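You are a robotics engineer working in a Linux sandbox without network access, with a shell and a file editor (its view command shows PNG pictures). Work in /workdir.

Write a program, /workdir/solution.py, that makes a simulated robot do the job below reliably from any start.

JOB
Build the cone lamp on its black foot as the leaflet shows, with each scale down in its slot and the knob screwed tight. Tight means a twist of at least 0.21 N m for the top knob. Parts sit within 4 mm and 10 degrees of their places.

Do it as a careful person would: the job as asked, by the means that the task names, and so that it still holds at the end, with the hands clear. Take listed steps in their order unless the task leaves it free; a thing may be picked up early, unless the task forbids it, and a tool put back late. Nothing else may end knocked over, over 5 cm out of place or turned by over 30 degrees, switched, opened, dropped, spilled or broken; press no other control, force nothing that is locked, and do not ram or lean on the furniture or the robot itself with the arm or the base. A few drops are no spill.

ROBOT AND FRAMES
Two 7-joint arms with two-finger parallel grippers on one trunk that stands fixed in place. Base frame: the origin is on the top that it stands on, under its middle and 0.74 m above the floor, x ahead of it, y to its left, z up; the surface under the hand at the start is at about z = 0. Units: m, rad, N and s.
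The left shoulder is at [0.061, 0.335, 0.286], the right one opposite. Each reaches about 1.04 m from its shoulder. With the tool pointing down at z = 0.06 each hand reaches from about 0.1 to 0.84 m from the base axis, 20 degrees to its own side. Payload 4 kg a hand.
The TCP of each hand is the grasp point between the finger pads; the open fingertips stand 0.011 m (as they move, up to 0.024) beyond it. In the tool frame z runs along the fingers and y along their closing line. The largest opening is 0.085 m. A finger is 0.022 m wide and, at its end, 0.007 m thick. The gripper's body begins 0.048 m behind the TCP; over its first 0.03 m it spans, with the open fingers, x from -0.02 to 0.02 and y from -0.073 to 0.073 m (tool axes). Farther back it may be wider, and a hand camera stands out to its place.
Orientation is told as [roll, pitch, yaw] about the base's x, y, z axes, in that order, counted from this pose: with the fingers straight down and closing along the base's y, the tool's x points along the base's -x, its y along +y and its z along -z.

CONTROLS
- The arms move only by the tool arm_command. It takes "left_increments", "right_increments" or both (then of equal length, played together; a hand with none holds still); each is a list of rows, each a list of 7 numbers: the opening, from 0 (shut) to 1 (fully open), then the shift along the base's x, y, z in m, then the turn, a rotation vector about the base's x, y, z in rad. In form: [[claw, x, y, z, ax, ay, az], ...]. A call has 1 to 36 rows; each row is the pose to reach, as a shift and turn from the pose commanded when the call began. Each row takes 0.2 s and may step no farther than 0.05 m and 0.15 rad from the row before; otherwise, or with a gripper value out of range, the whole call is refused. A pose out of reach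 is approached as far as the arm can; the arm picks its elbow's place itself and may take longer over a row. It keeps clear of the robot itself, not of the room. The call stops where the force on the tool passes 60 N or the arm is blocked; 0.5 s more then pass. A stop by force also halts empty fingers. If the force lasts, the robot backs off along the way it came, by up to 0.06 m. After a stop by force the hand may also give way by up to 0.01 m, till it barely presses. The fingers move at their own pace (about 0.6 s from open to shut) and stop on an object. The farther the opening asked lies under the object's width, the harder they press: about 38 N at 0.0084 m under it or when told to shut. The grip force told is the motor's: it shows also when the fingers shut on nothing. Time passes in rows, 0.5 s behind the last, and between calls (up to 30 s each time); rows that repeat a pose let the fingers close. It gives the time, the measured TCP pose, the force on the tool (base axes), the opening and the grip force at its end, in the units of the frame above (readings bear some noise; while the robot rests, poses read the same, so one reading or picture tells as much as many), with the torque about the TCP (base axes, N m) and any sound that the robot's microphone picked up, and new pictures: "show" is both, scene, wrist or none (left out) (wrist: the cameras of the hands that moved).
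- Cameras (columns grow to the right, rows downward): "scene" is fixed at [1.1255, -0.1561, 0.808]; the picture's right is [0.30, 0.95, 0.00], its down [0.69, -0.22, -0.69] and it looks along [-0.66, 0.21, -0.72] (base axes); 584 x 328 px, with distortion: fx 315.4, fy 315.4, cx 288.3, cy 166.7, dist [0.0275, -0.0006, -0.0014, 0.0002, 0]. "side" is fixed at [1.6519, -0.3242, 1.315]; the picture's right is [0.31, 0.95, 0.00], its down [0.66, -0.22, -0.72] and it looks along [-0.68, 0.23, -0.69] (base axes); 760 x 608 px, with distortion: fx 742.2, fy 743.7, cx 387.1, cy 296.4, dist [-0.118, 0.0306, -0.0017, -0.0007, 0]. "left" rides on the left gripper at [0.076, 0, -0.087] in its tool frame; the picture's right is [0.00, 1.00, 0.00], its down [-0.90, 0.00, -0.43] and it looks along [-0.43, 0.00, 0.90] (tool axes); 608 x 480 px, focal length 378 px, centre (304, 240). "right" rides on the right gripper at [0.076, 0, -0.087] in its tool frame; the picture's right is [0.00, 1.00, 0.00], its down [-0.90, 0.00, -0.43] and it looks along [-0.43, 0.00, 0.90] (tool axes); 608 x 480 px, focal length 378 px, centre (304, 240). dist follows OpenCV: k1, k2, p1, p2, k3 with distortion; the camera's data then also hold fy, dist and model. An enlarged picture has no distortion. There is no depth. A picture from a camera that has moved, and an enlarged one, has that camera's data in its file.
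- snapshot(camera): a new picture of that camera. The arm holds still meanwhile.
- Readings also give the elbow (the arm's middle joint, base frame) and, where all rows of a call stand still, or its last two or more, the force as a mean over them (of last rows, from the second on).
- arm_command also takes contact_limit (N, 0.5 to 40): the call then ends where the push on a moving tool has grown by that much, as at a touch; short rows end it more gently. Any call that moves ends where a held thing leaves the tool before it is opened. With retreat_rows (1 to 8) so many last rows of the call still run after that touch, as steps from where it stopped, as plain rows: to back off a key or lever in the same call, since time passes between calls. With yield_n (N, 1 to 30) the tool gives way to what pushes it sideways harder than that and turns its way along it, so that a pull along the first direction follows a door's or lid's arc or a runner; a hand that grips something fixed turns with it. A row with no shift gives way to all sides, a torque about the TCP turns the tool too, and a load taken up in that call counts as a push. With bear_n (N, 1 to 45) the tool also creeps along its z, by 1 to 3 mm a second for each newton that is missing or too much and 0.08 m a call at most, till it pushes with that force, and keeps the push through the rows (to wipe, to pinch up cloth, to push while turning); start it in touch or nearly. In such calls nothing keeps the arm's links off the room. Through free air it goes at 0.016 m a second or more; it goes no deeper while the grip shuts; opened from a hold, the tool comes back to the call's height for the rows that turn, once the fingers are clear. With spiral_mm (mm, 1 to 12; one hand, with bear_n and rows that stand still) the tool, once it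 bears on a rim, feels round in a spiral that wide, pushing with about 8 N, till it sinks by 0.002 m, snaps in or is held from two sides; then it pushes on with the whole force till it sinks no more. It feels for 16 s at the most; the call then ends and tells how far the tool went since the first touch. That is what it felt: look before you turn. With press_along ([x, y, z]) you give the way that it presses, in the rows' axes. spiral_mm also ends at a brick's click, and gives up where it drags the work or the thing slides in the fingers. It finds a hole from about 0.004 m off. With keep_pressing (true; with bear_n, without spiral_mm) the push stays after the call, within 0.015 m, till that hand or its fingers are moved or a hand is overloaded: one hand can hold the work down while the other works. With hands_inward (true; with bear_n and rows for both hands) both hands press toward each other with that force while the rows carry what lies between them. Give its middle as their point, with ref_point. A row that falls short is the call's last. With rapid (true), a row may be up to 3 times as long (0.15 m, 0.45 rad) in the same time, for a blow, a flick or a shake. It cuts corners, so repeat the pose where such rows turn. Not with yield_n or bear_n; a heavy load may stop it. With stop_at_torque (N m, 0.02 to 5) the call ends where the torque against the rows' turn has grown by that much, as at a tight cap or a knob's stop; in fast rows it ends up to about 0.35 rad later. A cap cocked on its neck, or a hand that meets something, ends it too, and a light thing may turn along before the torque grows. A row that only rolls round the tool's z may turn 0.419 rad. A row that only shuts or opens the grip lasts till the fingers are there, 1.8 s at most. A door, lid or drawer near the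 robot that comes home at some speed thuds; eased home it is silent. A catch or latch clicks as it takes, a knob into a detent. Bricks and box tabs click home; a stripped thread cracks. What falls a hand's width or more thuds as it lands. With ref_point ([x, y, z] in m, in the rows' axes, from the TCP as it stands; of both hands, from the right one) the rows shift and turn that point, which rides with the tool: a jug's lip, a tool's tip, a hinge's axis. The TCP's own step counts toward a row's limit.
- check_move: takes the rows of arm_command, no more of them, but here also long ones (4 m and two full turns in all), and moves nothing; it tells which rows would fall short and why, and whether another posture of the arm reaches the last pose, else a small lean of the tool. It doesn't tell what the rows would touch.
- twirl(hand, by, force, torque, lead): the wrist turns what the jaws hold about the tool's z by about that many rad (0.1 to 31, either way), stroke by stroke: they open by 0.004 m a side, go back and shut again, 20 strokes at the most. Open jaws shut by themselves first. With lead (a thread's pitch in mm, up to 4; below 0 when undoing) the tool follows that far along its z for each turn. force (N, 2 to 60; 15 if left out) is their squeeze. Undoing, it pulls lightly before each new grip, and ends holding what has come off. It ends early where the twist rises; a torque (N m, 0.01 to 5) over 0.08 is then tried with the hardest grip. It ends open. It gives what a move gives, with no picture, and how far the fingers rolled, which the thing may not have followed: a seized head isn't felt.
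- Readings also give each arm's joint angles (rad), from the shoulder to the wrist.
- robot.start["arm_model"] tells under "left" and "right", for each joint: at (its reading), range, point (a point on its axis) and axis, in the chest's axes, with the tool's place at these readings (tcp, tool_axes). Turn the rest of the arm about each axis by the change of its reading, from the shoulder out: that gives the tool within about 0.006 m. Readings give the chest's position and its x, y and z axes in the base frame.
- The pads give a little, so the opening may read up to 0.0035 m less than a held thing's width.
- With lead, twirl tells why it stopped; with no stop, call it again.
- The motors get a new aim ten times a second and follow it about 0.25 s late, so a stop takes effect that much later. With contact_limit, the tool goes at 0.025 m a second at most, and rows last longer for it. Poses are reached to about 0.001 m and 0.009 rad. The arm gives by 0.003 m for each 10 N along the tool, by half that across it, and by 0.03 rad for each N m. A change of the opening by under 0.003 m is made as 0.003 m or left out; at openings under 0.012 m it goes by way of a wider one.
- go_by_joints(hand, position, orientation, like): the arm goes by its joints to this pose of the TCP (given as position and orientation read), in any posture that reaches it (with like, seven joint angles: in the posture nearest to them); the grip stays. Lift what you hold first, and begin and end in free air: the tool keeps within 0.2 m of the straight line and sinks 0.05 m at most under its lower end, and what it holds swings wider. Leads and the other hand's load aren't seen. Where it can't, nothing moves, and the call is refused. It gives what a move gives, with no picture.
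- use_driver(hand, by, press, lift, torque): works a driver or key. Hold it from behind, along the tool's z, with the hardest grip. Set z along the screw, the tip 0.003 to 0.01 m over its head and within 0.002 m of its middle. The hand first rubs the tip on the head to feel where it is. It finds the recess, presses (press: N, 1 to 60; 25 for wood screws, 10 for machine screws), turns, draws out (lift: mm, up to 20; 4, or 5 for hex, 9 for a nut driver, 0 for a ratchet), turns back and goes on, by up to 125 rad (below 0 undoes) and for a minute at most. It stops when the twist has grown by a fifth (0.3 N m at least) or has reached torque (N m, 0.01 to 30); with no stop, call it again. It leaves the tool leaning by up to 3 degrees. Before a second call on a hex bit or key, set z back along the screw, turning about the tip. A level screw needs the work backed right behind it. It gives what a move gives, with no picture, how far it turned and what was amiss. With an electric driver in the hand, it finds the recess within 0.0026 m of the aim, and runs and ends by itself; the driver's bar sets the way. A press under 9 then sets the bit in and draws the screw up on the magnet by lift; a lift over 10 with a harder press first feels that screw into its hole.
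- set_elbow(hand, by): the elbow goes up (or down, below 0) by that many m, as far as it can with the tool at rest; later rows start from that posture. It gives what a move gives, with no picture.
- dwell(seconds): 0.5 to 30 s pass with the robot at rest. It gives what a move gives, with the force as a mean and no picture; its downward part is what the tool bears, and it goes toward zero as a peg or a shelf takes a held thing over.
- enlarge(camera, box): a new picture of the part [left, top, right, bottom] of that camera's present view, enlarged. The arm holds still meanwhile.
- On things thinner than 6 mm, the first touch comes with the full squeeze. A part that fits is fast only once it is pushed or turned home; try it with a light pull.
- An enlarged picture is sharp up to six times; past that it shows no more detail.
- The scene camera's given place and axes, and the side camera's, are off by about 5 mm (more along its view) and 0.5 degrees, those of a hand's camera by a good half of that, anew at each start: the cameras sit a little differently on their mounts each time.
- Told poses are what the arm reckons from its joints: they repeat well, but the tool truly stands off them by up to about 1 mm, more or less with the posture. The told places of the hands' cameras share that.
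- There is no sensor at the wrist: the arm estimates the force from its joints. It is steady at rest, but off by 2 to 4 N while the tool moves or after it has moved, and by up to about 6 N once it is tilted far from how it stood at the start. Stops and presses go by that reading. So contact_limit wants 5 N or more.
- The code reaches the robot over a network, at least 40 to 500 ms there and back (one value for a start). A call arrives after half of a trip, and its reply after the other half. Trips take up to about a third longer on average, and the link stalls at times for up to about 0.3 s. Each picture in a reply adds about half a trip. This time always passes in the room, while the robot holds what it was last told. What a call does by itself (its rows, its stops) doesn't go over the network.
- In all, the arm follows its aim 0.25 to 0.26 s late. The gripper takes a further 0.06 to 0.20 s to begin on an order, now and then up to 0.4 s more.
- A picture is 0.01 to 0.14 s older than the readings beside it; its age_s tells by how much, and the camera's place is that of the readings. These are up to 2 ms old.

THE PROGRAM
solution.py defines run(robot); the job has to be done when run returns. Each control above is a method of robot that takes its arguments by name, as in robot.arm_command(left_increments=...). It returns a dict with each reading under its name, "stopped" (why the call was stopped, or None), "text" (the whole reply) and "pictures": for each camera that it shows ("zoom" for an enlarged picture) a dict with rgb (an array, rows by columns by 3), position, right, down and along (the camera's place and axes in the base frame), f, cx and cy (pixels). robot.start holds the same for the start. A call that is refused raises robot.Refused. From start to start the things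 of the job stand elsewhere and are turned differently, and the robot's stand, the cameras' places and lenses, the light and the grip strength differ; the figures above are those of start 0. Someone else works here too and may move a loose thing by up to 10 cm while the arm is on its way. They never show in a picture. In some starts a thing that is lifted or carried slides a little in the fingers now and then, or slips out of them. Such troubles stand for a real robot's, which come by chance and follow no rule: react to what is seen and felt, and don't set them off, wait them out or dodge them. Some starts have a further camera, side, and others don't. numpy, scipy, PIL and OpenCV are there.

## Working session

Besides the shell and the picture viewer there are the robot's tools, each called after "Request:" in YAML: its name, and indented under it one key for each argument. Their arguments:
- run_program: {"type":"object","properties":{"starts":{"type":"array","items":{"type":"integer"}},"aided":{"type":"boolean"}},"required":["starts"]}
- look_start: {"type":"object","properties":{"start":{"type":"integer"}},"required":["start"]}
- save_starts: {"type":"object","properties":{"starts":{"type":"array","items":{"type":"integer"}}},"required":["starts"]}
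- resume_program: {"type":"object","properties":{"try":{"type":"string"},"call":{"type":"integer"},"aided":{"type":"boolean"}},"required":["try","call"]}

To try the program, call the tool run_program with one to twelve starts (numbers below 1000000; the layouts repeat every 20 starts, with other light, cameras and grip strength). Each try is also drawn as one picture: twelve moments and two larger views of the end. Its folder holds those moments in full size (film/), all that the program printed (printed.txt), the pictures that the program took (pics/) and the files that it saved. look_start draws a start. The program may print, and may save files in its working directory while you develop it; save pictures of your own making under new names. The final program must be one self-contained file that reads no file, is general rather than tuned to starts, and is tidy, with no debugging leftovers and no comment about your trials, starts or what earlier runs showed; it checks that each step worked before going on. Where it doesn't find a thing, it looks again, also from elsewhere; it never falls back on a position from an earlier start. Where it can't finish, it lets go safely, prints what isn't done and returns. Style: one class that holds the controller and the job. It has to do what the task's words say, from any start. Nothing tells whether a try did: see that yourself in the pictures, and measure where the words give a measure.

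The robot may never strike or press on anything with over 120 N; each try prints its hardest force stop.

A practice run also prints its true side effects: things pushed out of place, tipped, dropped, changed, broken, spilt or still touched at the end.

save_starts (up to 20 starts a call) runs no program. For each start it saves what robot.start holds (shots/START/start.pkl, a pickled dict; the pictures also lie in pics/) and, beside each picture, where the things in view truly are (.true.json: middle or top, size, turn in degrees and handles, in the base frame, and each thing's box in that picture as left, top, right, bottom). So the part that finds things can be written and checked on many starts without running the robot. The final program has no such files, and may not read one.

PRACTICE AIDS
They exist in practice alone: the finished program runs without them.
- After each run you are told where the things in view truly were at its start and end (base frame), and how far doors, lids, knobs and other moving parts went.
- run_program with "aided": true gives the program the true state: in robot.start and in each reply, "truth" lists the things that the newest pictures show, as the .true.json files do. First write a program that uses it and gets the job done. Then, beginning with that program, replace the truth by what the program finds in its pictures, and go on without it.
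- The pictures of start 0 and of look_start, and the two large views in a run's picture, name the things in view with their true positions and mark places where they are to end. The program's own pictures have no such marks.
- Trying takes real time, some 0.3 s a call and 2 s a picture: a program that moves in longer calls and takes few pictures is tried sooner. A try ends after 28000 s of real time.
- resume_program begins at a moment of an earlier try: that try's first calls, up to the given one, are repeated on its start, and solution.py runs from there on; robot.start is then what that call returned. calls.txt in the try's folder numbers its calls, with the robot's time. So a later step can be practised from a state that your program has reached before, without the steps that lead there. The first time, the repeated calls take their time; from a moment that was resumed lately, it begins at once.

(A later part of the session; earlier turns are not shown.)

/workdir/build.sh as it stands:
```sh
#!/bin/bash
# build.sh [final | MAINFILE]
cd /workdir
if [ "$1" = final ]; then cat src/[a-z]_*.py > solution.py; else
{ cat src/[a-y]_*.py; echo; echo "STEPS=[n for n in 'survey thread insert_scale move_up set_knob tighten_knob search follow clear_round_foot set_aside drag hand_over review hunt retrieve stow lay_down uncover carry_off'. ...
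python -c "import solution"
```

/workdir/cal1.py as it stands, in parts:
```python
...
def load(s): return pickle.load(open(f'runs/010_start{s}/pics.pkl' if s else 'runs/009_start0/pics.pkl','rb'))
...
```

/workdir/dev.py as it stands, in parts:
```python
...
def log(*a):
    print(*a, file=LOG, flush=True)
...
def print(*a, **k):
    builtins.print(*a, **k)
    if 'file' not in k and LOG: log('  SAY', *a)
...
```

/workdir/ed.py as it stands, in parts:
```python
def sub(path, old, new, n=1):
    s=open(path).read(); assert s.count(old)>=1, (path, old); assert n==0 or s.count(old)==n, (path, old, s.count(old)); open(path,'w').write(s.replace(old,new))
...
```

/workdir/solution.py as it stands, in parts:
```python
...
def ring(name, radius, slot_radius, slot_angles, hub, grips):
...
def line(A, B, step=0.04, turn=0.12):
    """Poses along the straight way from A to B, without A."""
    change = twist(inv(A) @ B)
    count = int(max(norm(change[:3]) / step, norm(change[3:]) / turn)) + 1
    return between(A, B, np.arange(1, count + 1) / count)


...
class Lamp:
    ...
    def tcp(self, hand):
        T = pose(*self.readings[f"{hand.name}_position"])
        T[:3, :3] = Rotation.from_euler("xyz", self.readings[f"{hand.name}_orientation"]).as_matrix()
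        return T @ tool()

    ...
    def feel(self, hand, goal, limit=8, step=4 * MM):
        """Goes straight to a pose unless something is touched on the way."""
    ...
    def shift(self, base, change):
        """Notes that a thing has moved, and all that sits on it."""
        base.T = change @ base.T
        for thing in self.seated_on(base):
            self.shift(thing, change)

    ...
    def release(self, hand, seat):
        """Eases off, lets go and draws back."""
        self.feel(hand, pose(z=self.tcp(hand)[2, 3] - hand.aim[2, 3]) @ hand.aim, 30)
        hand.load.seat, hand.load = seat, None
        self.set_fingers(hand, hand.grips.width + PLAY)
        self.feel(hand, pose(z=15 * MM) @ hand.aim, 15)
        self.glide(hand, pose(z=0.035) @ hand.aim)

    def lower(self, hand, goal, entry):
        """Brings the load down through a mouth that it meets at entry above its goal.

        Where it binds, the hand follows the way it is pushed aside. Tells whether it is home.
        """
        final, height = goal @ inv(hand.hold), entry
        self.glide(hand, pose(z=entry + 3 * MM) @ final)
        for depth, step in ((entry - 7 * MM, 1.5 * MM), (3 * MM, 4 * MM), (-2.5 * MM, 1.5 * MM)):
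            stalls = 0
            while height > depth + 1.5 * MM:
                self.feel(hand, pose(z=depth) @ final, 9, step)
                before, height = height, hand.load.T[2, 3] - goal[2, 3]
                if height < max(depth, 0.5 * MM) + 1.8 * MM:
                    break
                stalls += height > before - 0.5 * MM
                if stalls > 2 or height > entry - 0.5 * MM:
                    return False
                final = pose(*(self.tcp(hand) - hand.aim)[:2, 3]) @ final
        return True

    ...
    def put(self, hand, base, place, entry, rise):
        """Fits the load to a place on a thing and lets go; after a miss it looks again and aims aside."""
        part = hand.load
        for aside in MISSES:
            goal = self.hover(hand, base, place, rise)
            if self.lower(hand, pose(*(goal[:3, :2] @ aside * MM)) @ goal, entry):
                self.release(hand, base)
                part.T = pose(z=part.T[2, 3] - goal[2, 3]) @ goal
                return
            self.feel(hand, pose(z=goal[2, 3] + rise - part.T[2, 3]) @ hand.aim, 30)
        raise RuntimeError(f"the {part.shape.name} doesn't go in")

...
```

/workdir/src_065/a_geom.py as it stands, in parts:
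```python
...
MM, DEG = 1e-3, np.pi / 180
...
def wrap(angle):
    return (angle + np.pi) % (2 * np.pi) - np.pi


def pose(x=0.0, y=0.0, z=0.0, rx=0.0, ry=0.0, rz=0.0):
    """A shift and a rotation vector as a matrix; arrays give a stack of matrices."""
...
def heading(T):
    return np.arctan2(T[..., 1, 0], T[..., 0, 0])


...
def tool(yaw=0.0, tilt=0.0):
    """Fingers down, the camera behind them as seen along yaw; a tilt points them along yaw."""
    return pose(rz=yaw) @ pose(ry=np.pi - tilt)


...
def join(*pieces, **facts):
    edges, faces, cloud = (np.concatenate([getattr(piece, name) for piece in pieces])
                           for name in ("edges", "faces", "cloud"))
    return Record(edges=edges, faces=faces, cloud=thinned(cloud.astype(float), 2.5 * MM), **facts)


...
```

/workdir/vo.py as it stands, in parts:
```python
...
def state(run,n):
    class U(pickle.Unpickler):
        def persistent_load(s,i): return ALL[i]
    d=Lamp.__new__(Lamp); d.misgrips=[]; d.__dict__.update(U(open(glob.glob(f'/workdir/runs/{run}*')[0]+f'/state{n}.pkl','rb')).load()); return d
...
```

```bash
cd /workdir; cat vo.py | head -40; cat > t90.py <<'E'
from vo import *
import re
for f in sorted(glob.glob('runs/05[24]*/log.txt')+glob.glob('runs/034*/log.txt')):
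    r=f.split('/')[1]; s=open(f).read()
    out=r
    for tier,name in enumerate(('large','medium','small')):
        ns=[int(n) for n in re.findall(r'(?:insert_scale|review) '+name+r' ring +#(\d+)',s)]
        ys=[]
        for n in ns:
            try: d=state(r,n)
            except Exception as e: continue
            ys.append((heading(d.rings[tier].T)/DEG-15+30)%60-30)
        if not ys: continue
        if not tier: out+=f' foot {(heading(d.foot.T)/DEG-45+30)%60-30:+.1f}'
        out+=' | '+' '.join(f'{y:+.1f}' for y in ys[:10])
    print(out)
E
python t90.py
```

```text
"""offline access to the views that dev.py saved"""
import os
os.environ["OPENBLAS_NUM_THREADS"]="1"
import pickle,glob,sys
from PIL import Image
exec(compile(''.join(open(f).read() for f in sorted(glob.glob('/workdir/src/[a-e]_*.py'))),'src','exec'))
np.set_printoptions(precision=2,suppress=True,linewidth=200);cv2.setNumThreads(1)
LEAFLET = join(plain(skin([[(x, y, z) for x in (-265, 340)] for y, z in ((-185, 0), (-300, 295), (-335, 295))])),
               name="leaflet")
SHAPES={s.name:s for s in(FOOT,SLEEVE,KNOB,*RINGS,*SCALES,LEAFLET,PEG,ARM_BASE,RACKS[0].board)}
def V(run,n):
    d=pickle.load(open(glob.glob(f'/workdir/runs/{run}*')[0]+f'/v{n}.pkl','rb'));v=Record(**d);v.slopes={}
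    v.root=cv2.GaussianBlur(np.sqrt(v.rgb.astype(np.float32)+8),(0,0),0.8);return v
def six(T): return np.r_[twist(T)[:3]*1000,twist(T)[3:]/DEG]
def where(T): return f"{(T[:3,3]*1000).round(1)} yaw {heading(T)/DEG:.1f} lean {lean(T)/DEG:.1f}"
def draw(v,shape,T,im=None,gain=1.4,others=(),r=14):
    if im is None: im=(255*(v.rgb/255.)**(1/gain)).astype(np.uint8)
    E=visible(v,shape,T,others)
    if len(E)<1: return im
    f=probe(v,E,T,2);e=misfit(v,E,T,f);ok=(np.abs(e)<1.2)&(f[2]>.3)
    for u,o in zip(project(v,carry(T,E[:,:3])),ok): cv2.circle(im,(int(u[0]*16),int(u[1]*16)),r,(0,255,0) if o else (255,0,255),-1,cv2.LINE_AA,4)
    return im
def sheet(ims,cols=3,w=608,h=480,names=None):
    out=np.zeros((h*((len(ims)+cols-1)//cols),w*cols,3),np.uint8)
    for i,im in enumerate(ims):
        k=min(w/im.shape[1],h/im.shape[0]);im=cv2.resize(im,None,fx=k,fy=k,interpolation=cv2.INTER_AREA)[:h,:w].copy()
        if names: cv2.putText(im,str(names[i]),(3,14),0,.45,(0,255,255),1,cv2.LINE_AA)
        out[h*(i//cols):h*(i//cols)+im.shape[0],w*(i%cols):w*(i%cols)+im.shape[1]]=im
    Image.fromarray(out).save('/workdir/v/a.png')
def fitparams(make,p0,views,Ts,free,reach=(2,1,.6,.4),others=()):
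    """make(p)->shape with the same number of edges; Ts one per view or a single one; free: indices of pose coords"""
    p=np.array(p0,float);n=len(p);one=not isinstance(Ts,list);Ts=[Ts] if one else Ts
    for r in reach:
        S=make(p);dE=[]
        for i in range(n):
            q=p.copy();q[i]+=1e-4;dE.append((make(q).edges-S.edges)/1e-4)
        dE=np.array(dE);obs=[]
        S.edges=np.c_[S.edges,np.arange(len(S.edges))]
        for k,v in enumerate(views):
            T=Ts[0 if one else k];E=visible(v,S,T,others)
034_start41 foot +0.0 | -0.1 -0.1 -0.5 +0.0 +0.4 +0.2 +0.2 -0.7 | +0.0 +0.3 -0.0 +0.7 +0.0 +1.4 +0.7 | +0.4 -0.5 -2.3 -2.0
034_start43 foot +0.1 | -0.1 -0.3 -1.0 -0.9 -0.2 -0.2 -0.2 -0.7 | +0.0 +0.2 +0.1 +0.8 +0.3 -0.3 +0.2 | -0.1 +0.3 +0.0 -0.7
034_start45 foot +0.2 | +0.2 +0.5 +1.3 +1.3 +1.9 +2.0 +2.0 +1.8 | -0.1 +0.6 +1.0 -0.1 +0.3 +1.4 +1.2 | +0.2 +0.6 +1.0 -0.2
034_start48 foot +0.0 | +0.1 +0.0 -1.0 -0.3 +0.4 -0.7 -0.7 -0.6 | -0.1 +0.1 +0.6 -0.2 +0.8 +0.6 +0.6 | +0.3 +1.5 -0.1 -0.0
034_start49 foot -0.1 | -0.1 -0.3 -0.5 +0.3 +0.9 +0.4 +0.4 -0.7 | -0.1 -0.0 +0.1 -0.3 -0.0 -0.1 +0.4 | -0.2 -0.0 -0.7 -0.7
034_start51 foot -0.0 | +0.2 +0.3 +0.3 +0.9 +1.4 +1.7 +1.7 +0.6 | -0.1 -0.1 +0.2 -0.1 -0.2 +0.5 +0.4 | +0.2 +0.1 -0.1 -1.1
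034_start53 foot +0.0 | -0.1 +0.6 +0.2 +0.2 +0.3 +0.1 +0.1 -0.8 | -0.1 +1.0 +0.7 +0.9 +0.7 +1.1 +1.4 | +0.1 +0.3 -0.3 -0.5
034_start56 foot +0.1 | +0.1 -0.0 -0.7 +0.1 +0.2 +0.2 +0.2 -0.1 | +0.3 -0.1 +0.4 +0.8 +0.6 +0.4 +0.2 | +0.1 -2.4 -1.3 -2.5
034_start57 foot +0.1 | +0.0 -0.4 -0.8 -0.4 -0.3 -0.7 -0.7 -1.2 | +0.1 -0.5 -0.4 -1.2 -2.1 -2.1 -1.2 | +0.1 +0.3 +0.6 +0.3
034_start58 foot -0.0 | +0.1 -0.1 -0.3 -0.3 -0.3 -1.1 -1.1 -1.1 | -0.1 -1.0 -0.8 -1.4 -1.8 -1.6 -0.9 | +0.0 +0.7 -1.9 -1.5
034_start60 foot +0.1 | +0.2 +0.3 +0.7 +1.2 +2.0 +1.7 +1.7 +1.0 | +0.3 +0.3 +0.1 -0.1 -0.1 -0.3 -0.8 | +0.2 -0.3 +1.7 +0.0
034_start62 foot -0.0 | +0.1 +0.0 -0.1 +0.7 +1.6 +1.5 +1.5 +0.8 | +0.0 -0.1 +0.6 -0.4 +0.1 +0.2 +0.4 | -0.1 +0.4 -0.6 -0.0
052_start160 foot -0.3 | -0.3 -0.7 -0.7 -0.4 +0.4 +0.7 +0.7 +0.7 +0.7 +0.4 | -0.2 -1.4 -1.6 -1.5 -1.6 -1.1 -1.1 | -0.1 +0.7 -0.2 +0.1
052_start161 foot +0.1 | +0.0 +0.0 -0.2 -0.5 -0.1 -0.2 -0.2 -0.5 | +0.1 +0.2 +1.9 +1.6 +1.9 +0.9 +1.0 | -0.2 +0.7 -0.3 -0.8
052_start163 foot -0.1 | -0.2 +0.1 -0.2 +0.2 +0.5 +0.2 +0.2 -0.5 | -0.0 +0.4 +0.4 -0.3 -0.5 -0.5 +0.1 | -0.1 +1.3 -0.2 -0.3
052_start165 foot -0.3 | +0.0 +0.0 -0.5 +0.2 +1.0 +0.6 +0.6 +0.3 | -0.1 -1.2 -0.3 -1.8 -2.3 -2.7 -2.4 | -0.1 +0.2 -1.0 -0.6
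052_start166 foot +0.2 | +0.1 +0.5 +0.1 +1.2 +1.8 +1.8 +1.8 +1.3 | -0.2 -0.2 +0.2 +1.9 +2.2 +2.2 +1.1 | +0.3 +0.9 -0.5 -0.6
052_start169 foot +0.5 | +0.4 +0.4 -0.1 +0.4 +1.2 +1.2 +1.2 +1.4 | +0.6 +0.4 +0.6 +1.2 +0.7 +0.2 -0.1 | +0.4 +1.5 +1.0 +1.2
052_start172 foot -0.0 | -0.4 -0.5 -1.0 -1.9 -1.7 -1.9 -2.0 | +0.3 -0.1 +0.4 +0.1 -0.3 -0.0 -1.0 | +0.3 +0.3 -1.5 -1.2
052_start173 foot +0.2 | -0.0 +0.1 -0.2 +0.6 +0.7 +0.8 +0.8 +0.8 | +0.3 +0.4 +0.4 +0.3 +0.2 +0.2 +0.4 | +0.3 +0.4 -1.0 -0.9
052_start174 foot +0.0 | -0.1 -0.2 -0.7 +0.2 +0.7 +0.5 +0.5 -0.2 | +0.1 +0.2 -0.1 -0.0 -0.0 -0.0 -0.9 -1.1 -1.3 | +0.2 -0.2 -0.0 +0.1
052_start176 foot +0.0 | -0.0 +0.3 +0.0 +0.6 +1.6 +1.7 +1.7 +1.6 | +0.0 -0.2 -0.2 +0.9 -0.5 -0.4 -0.9 | -0.1 -0.4 -1.6 -1.7
052_start177 foot +0.0 | -0.2 -0.3 -0.9 -0.1 +0.5 -0.1 -0.1 -0.4 | +0.0 -0.9 -0.6 -1.6 -2.0 -1.2 -1.0 | +0.2 +1.3 +1.3 +1.0
052_start178 foot +0.0 | -0.1 -0.5 -0.5 +0.4 +0.6 +0.6 +0.6 +0.1 | +0.2 +0.7 +1.6 +1.6 +0.6 +1.0 +1.5 | +0.2 +0.6 -0.2 -0.3
054_start200 foot +0.0 | -0.0 +0.0 +0.0 +0.1 +1.8 +2.1 +1.5 +1.5 +0.8 | +0.2 +0.2 +0.2 +0.3 +0.1 +0.1 +0.1 -1.0 -1.4 | +0.3 +0.9 +1.0 +1.2
054_start201
054_start203 foot -0.0 | -0.0 +0.4 -0.7 -0.2 +0.7 +0.7 +0.7 +0.3 | +0.1 +0.6 +0.9 +1.2 +0.7 -0.1 -0.2 | -0.2 -0.1 -0.2 -0.4
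054_start207 foot +0.3 | +0.2 +0.2 +0.1 +0.1 +0.1 +0.1 +0.5 +0.9 -0.2 -0.2 | +0.3 +0.0 +0.3 +2.0 +1.6 +1.6 +1.2 | +0.2 +0.3 -0.7 +0.2
054_start209 foot -0.0 | -0.0 -0.2 -0.6 -0.4 -0.0 -1.2 -1.2 -1.7 | -0.0 -0.7 -0.2 -2.0 -2.0 -1.5 -2.9 | +0.0 +0.0 +0.8 +0.2
054_start213 foot -0.2 | -0.2 -0.3 -0.7 +0.3 +0.6 -0.3 -0.3 -1.4 | -0.2 -0.1 -0.1 -0.1 -0.1 -0.2 -0.2 -0.7 -1.1 | -0.2 -0.1 -0.7 -0.8
054_start215 foot +0.2 | +0.3 +0.2 -1.0 -0.5 +0.7 +0.0 +0.0 -0.8 | -1.3 -1.8 -2.1 -1.6 -2.4 -1.7 -2.2 | +0.3 -0.2 -0.2 -0.2 -0.2 -0.4
054_start216 foot -0.1 | -0.3 -0.3 -0.3 -0.4 -0.8 -0.6 +0.1 -0.6 -0.6 -0.6
```

```bash
cd /workdir; cat ed.py; grep -n "def wrap" -A3 src/a_geom.py; cat > e75.py <<'E'
from ed import *
sub(E,'''        self.feel(hand, pose(z=self.tcp(hand)[2, 3] - hand.aim[2, 3]) @ hand.aim, 30)
        hand.load.seat, hand.load = seat, None
''','''        self.feel(hand, pose(z=self.tcp(hand)[2, 3] - hand.aim[2, 3]) @ hand.aim, 30)
        if seat and seat.seat:
            self.centre(hand, seat)
        hand.load.seat, hand.load = seat, None
''')
sub(E,'''    def lower(self, hand, goal, entry):
''','''    def centre(self, hand, ring):
        """Turns a ring toward the middle of its play on the post, by the scale that the hand holds in it."""
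        turn = wrap(np.pi - 6 * heading(inv(self.foot.T) @ ring.T)) / 6
        change = ring.T @ pose(rz=np.clip(turn, -1.5 * DEG, 1.5 * DEG)) @ inv(ring.T)
        self.feel(hand, change @ hand.aim)
        self.shift(ring, change)

    def lower(self, hand, goal, entry):
''')
sub(E,'''                part.T = pose(z=part.T[2, 3] - goal[2, 3]) @ goal
''','''                part.T = pose(z=part.T[2, 3] - goal[2, 3]) @ base.T @ place
''')
E
python e75.py; cat > t91.py <<'E'
from vo import *
import re
for r in ('052_start165','052_start166'):
    s=open(f'runs/{r}/log.txt').read()
    for tier,name in enumerate(('large','medium','small')):
        d=state(r,int(re.findall(r'review '+name+r' ring +#(\d+)',s)[0])); ring=d.rings[tier]; h=d.hands[0]
        h.aim=ring.T@ring.slots[0]@pose(z=.03)@tool()
        d.feel=lambda hand,goal: print('  move mm',((goal-hand.aim)[:3,3]*1000).round(2),end=' ')
        f=lambda:round((heading(ring.T)/DEG-15+30)%60-30,1)
        a=f(); d.centre(h,ring); print(r,name,a,'->',f())
print(len(line(pose(),pose(),.004,.03)))
E
python t91.py; ./build.sh final; awk 'length>120' solution.py | wc -l; diff final_065.py solution.py; cp solution.py final_067.py; rm -rf src_067; cp -r src src_067
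```

```text
def sub(path, old, new, n=1):
    s=open(path).read(); assert s.count(old)>=1, (path, old); assert n==0 or s.count(old)==n, (path, old, s.count(old)); open(path,'w').write(s.replace(old,new))
def cut(path, first, upto, new):
    s=open(path).read(); a=s.index(first); b=s.index(upto,a) if upto else len(s); open(path,'w').write(s[:a]+new+s[b:])
A,B,C,D,E='src/a_geom.py','src/b_models.py','src/c_vision.py','src/d_arm.py','src/e_job.py'
33:def wrap(angle):
34-    return (angle + np.pi) % (2 * np.pi) - np.pi
35-
36-
  move mm [ 0.4  -0.11  0.  ] 052_start165 large 0.3 -> -0.3
  move mm [-0.65  0.69  0.  ] 052_start165 medium -2.4 -> -0.9
  move mm [-0.03  0.1  -0.  ] 052_start165 small -0.6 -> -0.3
  move mm [ 0.87 -0.22  0.  ] 052_start166 large 1.3 -> 0.2
  move mm [ 0.4 -0.4  0. ] 052_start166 medium 1.1 -> 0.2
  move mm [-0.06  0.24  0.  ] 052_start166 small -0.6 -> 0.2
1
0
1456a1457,1458
>         if seat and seat.seat:
>             self.centre(hand, seat)
1461a1464,1470
>     def centre(self, hand, ring):
>         """Turns a ring toward the middle of its play on the post, by the scale that the hand holds in it."""
>         turn = wrap(np.pi - 6 * heading(inv(self.foot.T) @ ring.T)) / 6
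>         change = ring.T @ pose(rz=np.clip(turn, -1.5 * DEG, 1.5 * DEG)) @ inv(ring.T)
>         self.feel(hand, change @ hand.aim)
>         self.shift(ring, change)
> 
1512c1521
<                 part.T = pose(z=part.T[2, 3] - goal[2, 3]) @ goal
---
>                 part.T = pose(z=part.T[2, 3] - goal[2, 3]) @ base.T @ place
```

Request:
run_program:
  starts: [320,322,323,324,325,326,327,328,329,332,339,357]

```text
start 320: the program ran to its end; ended at 2075 s after 1020 calls; force stops 0; side effects: none; picture: runs/067_start320/film.png
truly, at the start (base frame, m): light sleeve middle [0.453, 0.088, 0.052], turned -139.0 degrees; large lamp ring middle [0.622, -0.077, 0.029], turned 141.0 degrees; large veneer scale middle [0.743, -0.135, 0.069], turned 135.0 degrees; large veneer scale middle [0.673, -0.206, 0.069], turned 135.0 degrees; large veneer scale middle [0.602, -0.277, 0.069], turned 135.0 degrees; large veneer scale middle [0.791, -0.183, 0.069], turned -45.0 degrees; large veneer scale middle [0.72, -0.253, 0.069], turned -45.0 degrees; large veneer scale middle [0.65, -0.324, 0.069], turned -45.0 degrees; medium lamp ring middle [0.482, -0.194, 0.027], turned -125.0 degrees; medium veneer scale middle [0.28, 0.328, 0.078], turned 135.0 degrees; medium veneer scale middle [0.209, 0.258, 0.078], turned 135.0 degrees; medium veneer scale middle [0.138, 0.187, 0.078], turned 135.0 degrees; medium veneer scale middle [0.335, 0.273, 0.078], turned -45.0 degrees; medium veneer scale middle [0.265, 0.202, 0.078], turned -45.0 degrees; medium veneer scale middle [0.194, 0.131, 0.078], turned -45.0 degrees; small lamp ring middle [0.545, 0.146, 0.014], turned -18.0 degrees
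truly, at the end (base frame, m): light sleeve middle [0.439, -0.028, 0.071], turned -130.0 degrees; large lamp ring middle [0.439, -0.028, 0.134], turned 134.0 degrees; large veneer scale middle [0.377, -0.044, 0.092], turned -166.0 degrees; large veneer scale middle [0.483, -0.074, 0.092], turned -45.0 degrees; large veneer scale middle [0.501, -0.013, 0.092], turned 14.0 degrees; large veneer scale middle [0.394, 0.017, 0.092], turned 135.0 degrees; large veneer scale middle [0.456, 0.033, 0.092], turned 75.0 degrees; large veneer scale middle [0.421, -0.089, 0.092], turned -106.0 degrees; medium lamp ring middle [0.439, -0.028, 0.171], turned -165.0 degrees; medium veneer scale middle [0.382, -0.013, 0.141], turned 165.0 degrees; medium veneer scale middle [0.454, -0.085, 0.141], turned -75.0 degrees; medium veneer scale middle [0.481, 0.013, 0.141], turned 45.0 degrees; medium veneer scale middle [0.496, -0.044, 0.141], turned -15.0 degrees; medium veneer scale middle [0.423, 0.029, 0.141], turned 105.0 degrees; medium veneer scale middle [0.396, -0.07, 0.141], turned -136.0 degrees; small lamp ring middle [0.439, -0.028, 0.194], turned 15.0 degrees
Trying again: the medium ring slipped out of the fingers.
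Trying again: the knob slipped out of the fingers.
Trying again: the left hand was stopped on its way.
Trying again: the knob slipped out of the fingers.
Trying again: the left hand was stopped on its way.
Trying again: the left hand was stopped on its way.
Trying again: the knob slipped out of the fingers.
The lamp is built and the knob is tight.

start 322: the program ran to its end; ended at 1401 s after 707 calls; force stops 0; side effects: none; picture: runs/067_start322/film.png
truly, at the start (base frame, m): light sleeve middle [0.541, 0.059, 0.052], turned 26.0 degrees; large lamp ring middle [0.651, -0.064, 0.029], turned 135.0 degrees; large veneer scale middle [0.743, -0.135, 0.069], turned 135.0 degrees; large veneer scale middle [0.673, -0.206, 0.069], turned 135.0 degrees; large veneer scale middle [0.602, -0.277, 0.069], turned 135.0 degrees; large veneer scale middle [0.791, -0.183, 0.069], turned -45.0 degrees; large veneer scale middle [0.72, -0.253, 0.069], turned -45.0 degrees; large veneer scale middle [0.65, -0.324, 0.069], turned -45.0 degrees; medium lamp ring middle [0.52, -0.18, 0.027], turned 50.0 degrees; medium veneer scale middle [0.28, 0.328, 0.078], turned 135.0 degrees; medium veneer scale middle [0.209, 0.258, 0.078], turned 135.0 degrees; medium veneer scale middle [0.138, 0.187, 0.078], turned 135.0 degrees; medium veneer scale middle [0.335, 0.273, 0.078], turned -45.0 degrees; medium veneer scale middle [0.265, 0.202, 0.078], turned -45.0 degrees; medium veneer scale middle [0.194, 0.131, 0.078], turned -45.0 degrees; small lamp ring middle [0.537, 0.158, 0.014], turned 51.0 degrees
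truly, at the end (base frame, m): light sleeve middle [0.439, -0.029, 0.071], turned 20.0 degrees; large lamp ring middle [0.439, -0.028, 0.134], turned 135.0 degrees; large veneer scale middle [0.377, -0.045, 0.092], turned -165.0 degrees; large veneer scale middle [0.483, -0.074, 0.092], turned -47.0 degrees; large veneer scale middle [0.501, -0.012, 0.092], turned 14.0 degrees; large veneer scale middle [0.394, 0.017, 0.092], turned 135.0 degrees; large veneer scale middle [0.422, -0.09, 0.092], turned -105.0 degrees; large veneer scale middle [0.456, 0.033, 0.092], turned 74.0 degrees; medium lamp ring middle [0.439, -0.028, 0.171], turned 15.0 degrees; medium veneer scale middle [0.382, -0.013, 0.141], turned 165.0 degrees; medium veneer scale middle [0.48, 0.013, 0.141], turned 45.0 degrees; medium veneer scale middle [0.423, 0.028, 0.141], turned 105.0 degrees; medium veneer scale middle [0.496, -0.044, 0.141], turned -15.0 degrees; medium veneer scale middle [0.397, -0.07, 0.141], turned -135.0 degrees; medium veneer scale middle [0.454, -0.086, 0.141], turned -75.0 degrees; small lamp ring middle [0.439, -0.028, 0.194], turned 136.0 degrees
Trying again: the medium scale slipped out of the fingers.
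The lamp is built and the knob is tight.

start 323: the program ran to its end; ended at 1365 s after 698 calls; force stops 0; side effects: none; picture: runs/067_start323/film.png
truly, at the start (base frame, m): light sleeve middle [0.536, 0.074, 0.052], turned -169.0 degrees; large lamp ring middle [0.651, -0.064, 0.029], turned 135.0 degrees; large veneer scale middle [0.743, -0.135, 0.069], turned 135.0 degrees; large veneer scale middle [0.673, -0.206, 0.069], turned 135.0 degrees; large veneer scale middle [0.602, -0.277, 0.069], turned 135.0 degrees; large veneer scale middle [0.791, -0.183, 0.069], turned -45.0 degrees; large veneer scale middle [0.72, -0.254, 0.069], turned -45.0 degrees; large veneer scale middle [0.65, -0.324, 0.069], turned -45.0 degrees; medium lamp ring middle [0.509, -0.182, 0.027], turned 145.0 degrees; medium veneer scale middle [0.28, 0.328, 0.078], turned 135.0 degrees; medium veneer scale middle [0.209, 0.258, 0.078], turned 135.0 degrees; medium veneer scale middle [0.138, 0.187, 0.078], turned 135.0 degrees; medium veneer scale middle [0.335, 0.273, 0.078], turned -45.0 degrees; medium veneer scale middle [0.265, 0.202, 0.078], turned -45.0 degrees; medium veneer scale middle [0.194, 0.131, 0.078], turned -45.0 degrees; small lamp ring middle [0.621, 0.106, 0.011], turned -155.0 degrees
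truly, at the end (base frame, m): light sleeve middle [0.439, -0.028, 0.071], turned -174.0 degrees; large lamp ring middle [0.439, -0.028, 0.134], turned -164.0 degrees; large veneer scale middle [0.377, -0.045, 0.092], turned -164.0 degrees; large veneer scale middle [0.484, -0.073, 0.092], turned -45.0 degrees; large veneer scale middle [0.423, -0.09, 0.092], turned -104.0 degrees; large veneer scale middle [0.393, 0.016, 0.092], turned 135.0 degrees; large veneer scale middle [0.454, 0.033, 0.092], turned 76.0 degrees; large veneer scale middle [0.5, -0.011, 0.092], turned 17.0 degrees; medium lamp ring middle [0.438, -0.028, 0.171], turned 134.0 degrees; medium veneer scale middle [0.453, -0.086, 0.141], turned -77.0 degrees; medium veneer scale middle [0.495, -0.044, 0.141], turned -16.0 degrees; medium veneer scale middle [0.48, 0.013, 0.141], turned 46.0 degrees; medium veneer scale middle [0.381, -0.013, 0.141], turned 166.0 degrees; medium veneer scale middle [0.423, 0.029, 0.141], turned 105.0 degrees; medium veneer scale middle [0.396, -0.07, 0.141], turned -136.0 degrees; small lamp ring middle [0.439, -0.028, 0.194], turned -105.0 degrees
The lamp is built and the knob is tight.

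start 324: the program ran to its end; ended at 1216 s after 671 calls; force stops 0; side effects: none; picture: runs/067_start324/film.png
truly, at the start (base frame, m): light sleeve middle [0.601, 0.028, 0.052], turned 135.0 degrees; large lamp ring middle [0.679, -0.038, 0.029], turned 123.0 degrees; large veneer scale middle [0.743, -0.135, 0.069], turned 135.0 degrees; large veneer scale middle [0.673, -0.206, 0.069], turned 135.0 degrees; large veneer scale middle [0.602, -0.277, 0.069], turned 135.0 degrees; large veneer scale middle [0.791, -0.183, 0.069], turned -45.0 degrees; large veneer scale middle [0.72, -0.253, 0.069], turned -45.0 degrees; large veneer scale middle [0.65, -0.324, 0.069], turned -45.0 degrees; medium lamp ring middle [0.52, -0.158, 0.027], turned -97.0 degrees; medium veneer scale middle [0.28, 0.328, 0.078], turned 135.0 degrees; medium veneer scale middle [0.209, 0.258, 0.078], turned 135.0 degrees; medium veneer scale middle [0.138, 0.187, 0.078], turned 135.0 degrees; medium veneer scale middle [0.335, 0.273, 0.078], turned -45.0 degrees; medium veneer scale middle [0.265, 0.202, 0.078], turned -45.0 degrees; medium veneer scale middle [0.194, 0.131, 0.078], turned -45.0 degrees; small lamp ring middle [0.565, 0.117, 0.014], turned -59.0 degrees
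truly, at the end (base frame, m): light sleeve middle [0.438, -0.029, 0.071], turned 115.0 degrees; large lamp ring middle [0.439, -0.028, 0.134], turned 75.0 degrees; large veneer scale middle [0.377, -0.044, 0.092], turned -168.0 degrees; large veneer scale middle [0.456, 0.033, 0.092], turned 74.0 degrees; large veneer scale middle [0.484, -0.073, 0.092], turned -43.0 degrees; large veneer scale middle [0.394, 0.017, 0.092], turned 133.0 degrees; large veneer scale middle [0.5, -0.012, 0.092], turned 15.0 degrees; large veneer scale middle [0.422, -0.09, 0.092], turned -106.0 degrees; medium lamp ring middle [0.439, -0.029, 0.171], turned -105.0 degrees; medium veneer scale middle [0.381, -0.014, 0.141], turned 167.0 degrees; medium veneer scale middle [0.496, -0.045, 0.141], turned -16.0 degrees; medium veneer scale middle [0.481, 0.013, 0.141], turned 45.0 degrees; medium veneer scale middle [0.454, -0.086, 0.141], turned -75.0 degrees; medium veneer scale middle [0.422, 0.028, 0.141], turned 107.0 degrees; medium veneer scale middle [0.397, -0.07, 0.141], turned -135.0 degrees; small lamp ring middle [0.439, -0.028, 0.194], turned -105.0 degrees
The lamp is built and the knob is tight.

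start 325: the program ran to its end; ended at 1215 s after 681 calls; force stops 0; side effects: none; picture: runs/067_start325/film.png
truly, at the start (base frame, m): light sleeve middle [0.704, 0.086, 0.017], turned -47.0 degrees; large lamp ring middle [0.618, -0.028, 0.029], turned 42.0 degrees; large veneer scale middle [0.743, -0.135, 0.069], turned 135.0 degrees; large veneer scale middle [0.673, -0.206, 0.069], turned 135.0 degrees; large veneer scale middle [0.602, -0.277, 0.069], turned 135.0 degrees; large veneer scale middle [0.791, -0.183, 0.069], turned -45.0 degrees; large veneer scale middle [0.72, -0.253, 0.069], turned -45.0 degrees; large veneer scale middle [0.65, -0.324, 0.069], turned -45.0 degrees; medium lamp ring middle [0.522, -0.204, 0.027], turned 171.0 degrees; medium veneer scale middle [0.28, 0.328, 0.078], turned 135.0 degrees; medium veneer scale middle [0.209, 0.258, 0.078], turned 135.0 degrees; medium veneer scale middle [0.138, 0.187, 0.078], turned 135.0 degrees; medium veneer scale middle [0.335, 0.273, 0.078], turned -45.0 degrees; medium veneer scale middle [0.265, 0.202, 0.078], turned -45.0 degrees; medium veneer scale middle [0.194, 0.131, 0.078], turned -45.0 degrees; small lamp ring middle [0.489, 0.079, 0.014], turned -110.0 degrees
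truly, at the end (base frame, m): light sleeve middle [0.438, -0.029, 0.071], turned 146.0 degrees; large lamp ring middle [0.439, -0.028, 0.134], turned 75.0 degrees; large veneer scale middle [0.377, -0.043, 0.092], turned -168.0 degrees; large veneer scale middle [0.5, -0.012, 0.092], turned 15.0 degrees; large veneer scale middle [0.483, -0.073, 0.092], turned -46.0 degrees; large veneer scale middle [0.394, 0.017, 0.092], turned 134.0 degrees; large veneer scale middle [0.456, 0.033, 0.092], turned 75.0 degrees; large veneer scale middle [0.422, -0.089, 0.092], turned -106.0 degrees; medium lamp ring middle [0.438, -0.028, 0.171], turned 135.0 degrees; medium veneer scale middle [0.454, -0.085, 0.141], turned -75.0 degrees; medium veneer scale middle [0.496, -0.043, 0.141], turned -14.0 degrees; medium veneer scale middle [0.48, 0.013, 0.141], turned 45.0 degrees; medium veneer scale middle [0.382, -0.013, 0.141], turned 165.0 degrees; medium veneer scale middle [0.397, -0.07, 0.141], turned -135.0 degrees; medium veneer scale middle [0.423, 0.029, 0.141], turned 104.0 degrees; small lamp ring middle [0.439, -0.028, 0.194], turned -105.0 degrees
The lamp is built and the knob is tight.

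start 326: the program ran to its end; ended at 1343 s after 701 calls; force stops 0; side effects: none; picture: runs/067_start326/film.png
truly, at the start (base frame, m): light sleeve middle [0.725, 0.06, 0.016], turned 138.0 degrees; large lamp ring middle [0.651, -0.064, 0.029], turned 135.0 degrees; large veneer scale middle [0.743, -0.135, 0.069], turned 135.0 degrees; large veneer scale middle [0.673, -0.206, 0.069], turned 135.0 degrees; large veneer scale middle [0.602, -0.277, 0.069], turned 135.0 degrees; large veneer scale middle [0.791, -0.183, 0.069], turned -45.0 degrees; large veneer scale middle [0.72, -0.253, 0.069], turned -45.0 degrees; large veneer scale middle [0.65, -0.324, 0.069], turned -45.0 degrees; medium lamp ring middle [0.493, -0.172, 0.027], turned 93.0 degrees; medium veneer scale middle [0.28, 0.328, 0.078], turned 135.0 degrees; medium veneer scale middle [0.209, 0.258, 0.078], turned 135.0 degrees; medium veneer scale middle [0.138, 0.187, 0.078], turned 135.0 degrees; medium veneer scale middle [0.335, 0.273, 0.078], turned -45.0 degrees; medium veneer scale middle [0.265, 0.202, 0.078], turned -45.0 degrees; medium veneer scale middle [0.194, 0.131, 0.078], turned -45.0 degrees; small lamp ring middle [0.561, 0.024, 0.014], turned 68.0 degrees
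truly, at the end (base frame, m): light sleeve middle [0.438, -0.029, 0.071], turned 49.0 degrees; large lamp ring middle [0.439, -0.029, 0.134], turned -165.0 degrees; large veneer scale middle [0.377, -0.045, 0.092], turned -165.0 degrees; large veneer scale middle [0.422, -0.09, 0.092], turned -105.0 degrees; large veneer scale middle [0.483, -0.074, 0.092], turned -45.0 degrees; large veneer scale middle [0.394, 0.017, 0.092], turned 134.0 degrees; large veneer scale middle [0.455, 0.033, 0.092], turned 75.0 degrees; large veneer scale middle [0.5, -0.013, 0.092], turned 14.0 degrees; medium lamp ring middle [0.439, -0.029, 0.171], turned 74.0 degrees; medium veneer scale middle [0.382, -0.013, 0.141], turned 164.0 degrees; medium veneer scale middle [0.452, -0.086, 0.141], turned -77.0 degrees; medium veneer scale middle [0.396, -0.07, 0.141], turned -135.0 degrees; medium veneer scale middle [0.496, -0.045, 0.141], turned -16.0 degrees; medium veneer scale middle [0.424, 0.028, 0.141], turned 104.0 degrees; medium veneer scale middle [0.481, 0.012, 0.141], turned 45.0 degrees; small lamp ring middle [0.439, -0.029, 0.194], turned 15.0 degrees
The lamp is built and the knob is tight.

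start 327: the program ran to its end; ended at 1329 s after 676 calls; force stops 0; side effects: none; picture: runs/067_start327/film.png
truly, at the start (base frame, m): light sleeve middle [0.479, 0.223, 0.052], turned -56.0 degrees; large lamp ring middle [0.625, -0.112, 0.029], turned -37.0 degrees; large veneer scale middle [0.743, -0.135, 0.069], turned 135.0 degrees; large veneer scale middle [0.673, -0.206, 0.069], turned 135.0 degrees; large veneer scale middle [0.602, -0.277, 0.069], turned 135.0 degrees; large veneer scale middle [0.791, -0.183, 0.069], turned -45.0 degrees; large veneer scale middle [0.72, -0.253, 0.069], turned -45.0 degrees; large veneer scale middle [0.65, -0.324, 0.069], turned -45.0 degrees; medium lamp ring middle [0.504, -0.189, 0.027], turned 150.0 degrees; medium veneer scale middle [0.28, 0.328, 0.078], turned 135.0 degrees; medium veneer scale middle [0.209, 0.258, 0.078], turned 135.0 degrees; medium veneer scale middle [0.138, 0.187, 0.078], turned 135.0 degrees; medium veneer scale middle [0.335, 0.273, 0.078], turned -45.0 degrees; medium veneer scale middle [0.265, 0.202, 0.078], turned -45.0 degrees; medium veneer scale middle [0.194, 0.131, 0.078], turned -45.0 degrees; small lamp ring middle [0.556, 0.055, 0.014], turned -167.0 degrees
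truly, at the end (base frame, m): light sleeve middle [0.439, -0.029, 0.071], turned -64.0 degrees; large lamp ring middle [0.439, -0.028, 0.134], turned -45.0 degrees; large veneer scale middle [0.377, -0.044, 0.092], turned -166.0 degrees; large veneer scale middle [0.483, -0.074, 0.092], turned -46.0 degrees; large veneer scale middle [0.455, 0.033, 0.092], turned 75.0 degrees; large veneer scale middle [0.394, 0.017, 0.092], turned 135.0 degrees; large veneer scale middle [0.501, -0.012, 0.092], turned 14.0 degrees; large veneer scale middle [0.422, -0.09, 0.092], turned -106.0 degrees; medium lamp ring middle [0.439, -0.028, 0.171], turned 134.0 degrees; medium veneer scale middle [0.454, -0.086, 0.141], turned -74.0 degrees; medium veneer scale middle [0.495, -0.045, 0.141], turned -16.0 degrees; medium veneer scale middle [0.482, 0.013, 0.141], turned 44.0 degrees; medium veneer scale middle [0.382, -0.012, 0.141], turned 163.0 degrees; medium veneer scale middle [0.396, -0.07, 0.141], turned -136.0 degrees; medium veneer scale middle [0.425, 0.029, 0.141], turned 103.0 degrees; small lamp ring middle [0.439, -0.028, 0.194], turned 135.0 degrees
The lamp is built and the knob is tight.

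start 328: the program ran to its end; ended at 1404 s after 708 calls; force stops 0; side effects: none; picture: runs/067_start328/film.png
truly, at the start (base frame, m): light sleeve middle [0.507, 0.039, 0.052], turned -45.0 degrees; large lamp ring middle [0.651, -0.064, 0.029], turned 135.0 degrees; large veneer scale middle [0.743, -0.135, 0.069], turned 135.0 degrees; large veneer scale middle [0.673, -0.206, 0.069], turned 135.0 degrees; large veneer scale middle [0.602, -0.277, 0.069], turned 135.0 degrees; large veneer scale middle [0.791, -0.183, 0.069], turned -45.0 degrees; large veneer scale middle [0.72, -0.253, 0.069], turned -45.0 degrees; large veneer scale middle [0.65, -0.324, 0.069], turned -45.0 degrees; medium lamp ring middle [0.511, -0.213, 0.027], turned -160.0 degrees; medium veneer scale middle [0.28, 0.328, 0.078], turned 135.0 degrees; medium veneer scale middle [0.209, 0.258, 0.078], turned 135.0 degrees; medium veneer scale middle [0.138, 0.187, 0.078], turned 135.0 degrees; medium veneer scale middle [0.335, 0.273, 0.078], turned -45.0 degrees; medium veneer scale middle [0.265, 0.202, 0.078], turned -45.0 degrees; medium veneer scale middle [0.194, 0.131, 0.078], turned -45.0 degrees; small lamp ring middle [0.627, 0.1, 0.011], turned 98.0 degrees
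truly, at the end (base frame, m): light sleeve middle [0.439, -0.028, 0.071], turned -45.0 degrees; large lamp ring middle [0.438, -0.028, 0.134], turned -165.0 degrees; large veneer scale middle [0.377, -0.045, 0.092], turned -165.0 degrees; large veneer scale middle [0.483, -0.074, 0.092], turned -48.0 degrees; large veneer scale middle [0.5, -0.012, 0.092], turned 14.0 degrees; large veneer scale middle [0.394, 0.017, 0.092], turned 135.0 degrees; large veneer scale middle [0.455, 0.033, 0.092], turned 74.0 degrees; large veneer scale middle [0.422, -0.09, 0.092], turned -105.0 degrees; medium lamp ring middle [0.439, -0.028, 0.171], turned -165.0 degrees; medium veneer scale middle [0.381, -0.014, 0.141], turned 166.0 degrees; medium veneer scale middle [0.454, -0.086, 0.141], turned -75.0 degrees; medium veneer scale middle [0.48, 0.014, 0.141], turned 45.0 degrees; medium veneer scale middle [0.496, -0.044, 0.141], turned -15.0 degrees; medium veneer scale middle [0.397, -0.07, 0.141], turned -135.0 degrees; medium veneer scale middle [0.423, 0.029, 0.141], turned 105.0 degrees; small lamp ring middle [0.439, -0.028, 0.194], turned 135.0 degrees
Trying again: the large scale slipped out of the fingers.
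The lamp is built and the knob is tight.

start 329: the program ran to its end; ended at 1326 s after 717 calls; force stops 0; side effects: none; picture: runs/067_start329/film.png
truly, at the start (base frame, m): light sleeve middle [0.468, 0.113, 0.052], turned 123.0 degrees; large lamp ring middle [0.653, -0.095, 0.029], turned -133.0 degrees; large veneer scale middle [0.743, -0.135, 0.069], turned 135.0 degrees; large veneer scale middle [0.673, -0.206, 0.069], turned 135.0 degrees; large veneer scale middle [0.602, -0.277, 0.069], turned 135.0 degrees; large veneer scale middle [0.791, -0.183, 0.069], turned -45.0 degrees; large veneer scale middle [0.72, -0.253, 0.069], turned -45.0 degrees; large veneer scale middle [0.65, -0.324, 0.069], turned -45.0 degrees; medium lamp ring middle [0.499, -0.18, 0.027], turned -86.0 degrees; medium veneer scale middle [0.28, 0.328, 0.078], turned 135.0 degrees; medium veneer scale middle [0.209, 0.258, 0.078], turned 135.0 degrees; medium veneer scale middle [0.138, 0.187, 0.078], turned 135.0 degrees; medium veneer scale middle [0.335, 0.273, 0.078], turned -45.0 degrees; medium veneer scale middle [0.265, 0.202, 0.078], turned -45.0 degrees; medium veneer scale middle [0.194, 0.131, 0.078], turned -45.0 degrees; small lamp ring middle [0.548, 0.069, 0.014], turned 135.0 degrees
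truly, at the end (base frame, m): light sleeve middle [0.438, -0.029, 0.071], turned 133.0 degrees; large lamp ring middle [0.438, -0.028, 0.134], turned -165.0 degrees; large veneer scale middle [0.377, -0.044, 0.092], turned -166.0 degrees; large veneer scale middle [0.483, -0.073, 0.092], turned -45.0 degrees; large veneer scale middle [0.5, -0.012, 0.092], turned 15.0 degrees; large veneer scale middle [0.394, 0.017, 0.092], turned 134.0 degrees; large veneer scale middle [0.455, 0.033, 0.092], turned 75.0 degrees; large veneer scale middle [0.421, -0.089, 0.092], turned -106.0 degrees; medium lamp ring middle [0.439, -0.028, 0.171], turned -106.0 degrees; medium veneer scale middle [0.452, -0.086, 0.141], turned -78.0 degrees; medium veneer scale middle [0.396, -0.07, 0.141], turned -135.0 degrees; medium veneer scale middle [0.481, 0.013, 0.141], turned 44.0 degrees; medium veneer scale middle [0.381, -0.012, 0.141], turned 164.0 degrees; medium veneer scale middle [0.496, -0.044, 0.141], turned -16.0 degrees; medium veneer scale middle [0.423, 0.029, 0.141], turned 106.0 degrees; small lamp ring middle [0.438, -0.028, 0.194], turned 14.0 degrees
The lamp is built and the knob is tight.

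start 332: the program ran to its end; ended at 1214 s after 688 calls; force stops 0; side effects: none; picture: runs/067_start332/film.png
truly, at the start (base frame, m): light sleeve middle [0.599, 0.026, 0.052], turned -148.0 degrees; large lamp ring middle [0.65, -0.081, 0.029], turned 117.0 degrees; large veneer scale middle [0.708, -0.17, 0.069], turned 135.0 degrees; large veneer scale middle [0.637, -0.241, 0.069], turned 135.0 degrees; large veneer scale middle [0.567, -0.312, 0.069], turned 135.0 degrees; large veneer scale middle [0.756, -0.218, 0.069], turned -45.0 degrees; large veneer scale middle [0.685, -0.289, 0.069], turned -45.0 degrees; large veneer scale middle [0.614, -0.36, 0.069], turned -45.0 degrees; medium lamp ring middle [0.547, -0.176, 0.027], turned -60.0 degrees; medium veneer scale middle [0.244, 0.293, 0.078], turned 135.0 degrees; medium veneer scale middle [0.174, 0.222, 0.078], turned 135.0 degrees; medium veneer scale middle [0.103, 0.151, 0.078], turned 135.0 degrees; medium veneer scale middle [0.3, 0.238, 0.078], turned -45.0 degrees; medium veneer scale middle [0.229, 0.167, 0.078], turned -45.0 degrees; medium veneer scale middle [0.158, 0.096, 0.078], turned -45.0 degrees; small lamp ring middle [0.513, 0.046, 0.014], turned 135.0 degrees
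truly, at the end (base frame, m): light sleeve middle [0.403, -0.063, 0.071], turned -173.0 degrees; large lamp ring middle [0.403, -0.064, 0.134], turned 75.0 degrees; large veneer scale middle [0.342, -0.081, 0.092], turned -163.0 degrees; large veneer scale middle [0.358, -0.019, 0.092], turned 136.0 degrees; large veneer scale middle [0.448, -0.109, 0.092], turned -47.0 degrees; large veneer scale middle [0.464, -0.047, 0.092], turned 16.0 degrees; large veneer scale middle [0.387, -0.125, 0.092], turned -105.0 degrees; large veneer scale middle [0.419, -0.002, 0.092], turned 75.0 degrees; medium lamp ring middle [0.403, -0.064, 0.171], turned -105.0 degrees; medium veneer scale middle [0.46, -0.078, 0.141], turned -13.0 degrees; medium veneer scale middle [0.387, -0.007, 0.141], turned 106.0 degrees; medium veneer scale middle [0.445, -0.022, 0.141], turned 45.0 degrees; medium veneer scale middle [0.346, -0.048, 0.141], turned 163.0 degrees; medium veneer scale middle [0.361, -0.106, 0.141], turned -135.0 degrees; medium veneer scale middle [0.419, -0.121, 0.141], turned -75.0 degrees; small lamp ring middle [0.403, -0.064, 0.194], turned 134.0 degrees
The lamp is built and the knob is tight.

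start 339: the program ran to its end; ended at 1517 s after 768 calls; force stops 0; side effects: none; picture: runs/067_start339/film.png
truly, at the start (base frame, m): light sleeve middle [0.346, -0.073, 0.052], turned -142.0 degrees; large lamp ring middle [0.651, -0.064, 0.029], turned 135.0 degrees; large veneer scale middle [0.743, -0.135, 0.069], turned 135.0 degrees; large veneer scale middle [0.673, -0.206, 0.069], turned 135.0 degrees; large veneer scale middle [0.602, -0.277, 0.069], turned 135.0 degrees; large veneer scale middle [0.791, -0.183, 0.069], turned -45.0 degrees; large veneer scale middle [0.72, -0.253, 0.069], turned -45.0 degrees; large veneer scale middle [0.65, -0.324, 0.069], turned -45.0 degrees; medium lamp ring middle [0.487, -0.177, 0.027], turned 110.0 degrees; medium veneer scale middle [0.28, 0.328, 0.078], turned 135.0 degrees; medium veneer scale middle [0.209, 0.258, 0.078], turned 135.0 degrees; medium veneer scale middle [0.138, 0.187, 0.078], turned 135.0 degrees; medium veneer scale middle [0.335, 0.273, 0.078], turned -45.0 degrees; medium veneer scale middle [0.265, 0.202, 0.078], turned -45.0 degrees; medium veneer scale middle [0.194, 0.131, 0.078], turned -45.0 degrees; small lamp ring middle [0.553, 0.151, 0.014], turned -74.0 degrees
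truly, at the end (base frame, m): light sleeve middle [0.439, -0.028, 0.071], turned -162.0 degrees; large lamp ring middle [0.439, -0.028, 0.134], turned 134.0 degrees; large veneer scale middle [0.377, -0.043, 0.092], turned -166.0 degrees; large veneer scale middle [0.483, -0.074, 0.092], turned -46.0 degrees; large veneer scale middle [0.421, -0.089, 0.092], turned -106.0 degrees; large veneer scale middle [0.395, 0.018, 0.092], turned 135.0 degrees; large veneer scale middle [0.501, -0.013, 0.092], turned 14.0 degrees; large veneer scale middle [0.457, 0.033, 0.092], turned 74.0 degrees; medium lamp ring middle [0.439, -0.028, 0.171], turned 74.0 degrees; medium veneer scale middle [0.382, -0.012, 0.141], turned 164.0 degrees; medium veneer scale middle [0.397, -0.07, 0.141], turned -136.0 degrees; medium veneer scale middle [0.424, 0.029, 0.141], turned 104.0 degrees; medium veneer scale middle [0.496, -0.044, 0.141], turned -16.0 degrees; medium veneer scale middle [0.481, 0.013, 0.141], turned 45.0 degrees; medium veneer scale middle [0.454, -0.085, 0.141], turned -75.0 degrees; small lamp ring middle [0.439, -0.028, 0.194], turned 14.0 degrees
The lamp is built and the knob is tight.

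start 357: the program ran to its end; ended at 1582 s after 764 calls; force stops 0; side effects: none; picture: runs/067_start357/film.png
truly, at the start (base frame, m): light sleeve middle [0.54, 0.013, 0.052], turned 175.0 degrees; large lamp ring middle [0.651, -0.064, 0.029], turned 135.0 degrees; large veneer scale middle [0.743, -0.135, 0.069], turned 135.0 degrees; large veneer scale middle [0.673, -0.206, 0.069], turned 135.0 degrees; large veneer scale middle [0.602, -0.277, 0.069], turned 135.0 degrees; large veneer scale middle [0.791, -0.183, 0.069], turned -45.0 degrees; large veneer scale middle [0.72, -0.253, 0.069], turned -45.0 degrees; large veneer scale middle [0.65, -0.324, 0.069], turned -45.0 degrees; medium lamp ring middle [0.572, -0.165, 0.027], turned -56.0 degrees; medium veneer scale middle [0.28, 0.328, 0.078], turned 135.0 degrees; medium veneer scale middle [0.209, 0.258, 0.078], turned 135.0 degrees; medium veneer scale middle [0.138, 0.187, 0.078], turned 135.0 degrees; medium veneer scale middle [0.335, 0.273, 0.078], turned -45.0 degrees; medium veneer scale middle [0.265, 0.202, 0.078], turned -45.0 degrees; medium veneer scale middle [0.194, 0.131, 0.078], turned -45.0 degrees; small lamp ring middle [0.329, 0.053, 0.014], turned 64.0 degrees
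truly, at the end (base frame, m): light sleeve middle [0.439, -0.029, 0.071], turned 171.0 degrees; large lamp ring middle [0.439, -0.028, 0.134], turned -166.0 degrees; large veneer scale middle [0.377, -0.044, 0.092], turned -165.0 degrees; large veneer scale middle [0.456, 0.033, 0.092], turned 74.0 degrees; large veneer scale middle [0.5, -0.012, 0.092], turned 14.0 degrees; large veneer scale middle [0.394, 0.017, 0.092], turned 135.0 degrees; large veneer scale middle [0.483, -0.073, 0.092], turned -45.0 degrees; large veneer scale middle [0.421, -0.089, 0.092], turned -106.0 degrees; medium lamp ring middle [0.439, -0.028, 0.171], turned 15.0 degrees; medium veneer scale middle [0.454, -0.085, 0.141], turned -75.0 degrees; medium veneer scale middle [0.48, 0.014, 0.141], turned 46.0 degrees; medium veneer scale middle [0.423, 0.029, 0.141], turned 105.0 degrees; medium veneer scale middle [0.381, -0.013, 0.141], turned 167.0 degrees; medium veneer scale middle [0.496, -0.044, 0.141], turned -16.0 degrees; medium veneer scale middle [0.397, -0.07, 0.141], turned -133.0 degrees; small lamp ring middle [0.439, -0.028, 0.194], turned 135.0 degrees
The lamp is built and the knob is tight.
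```

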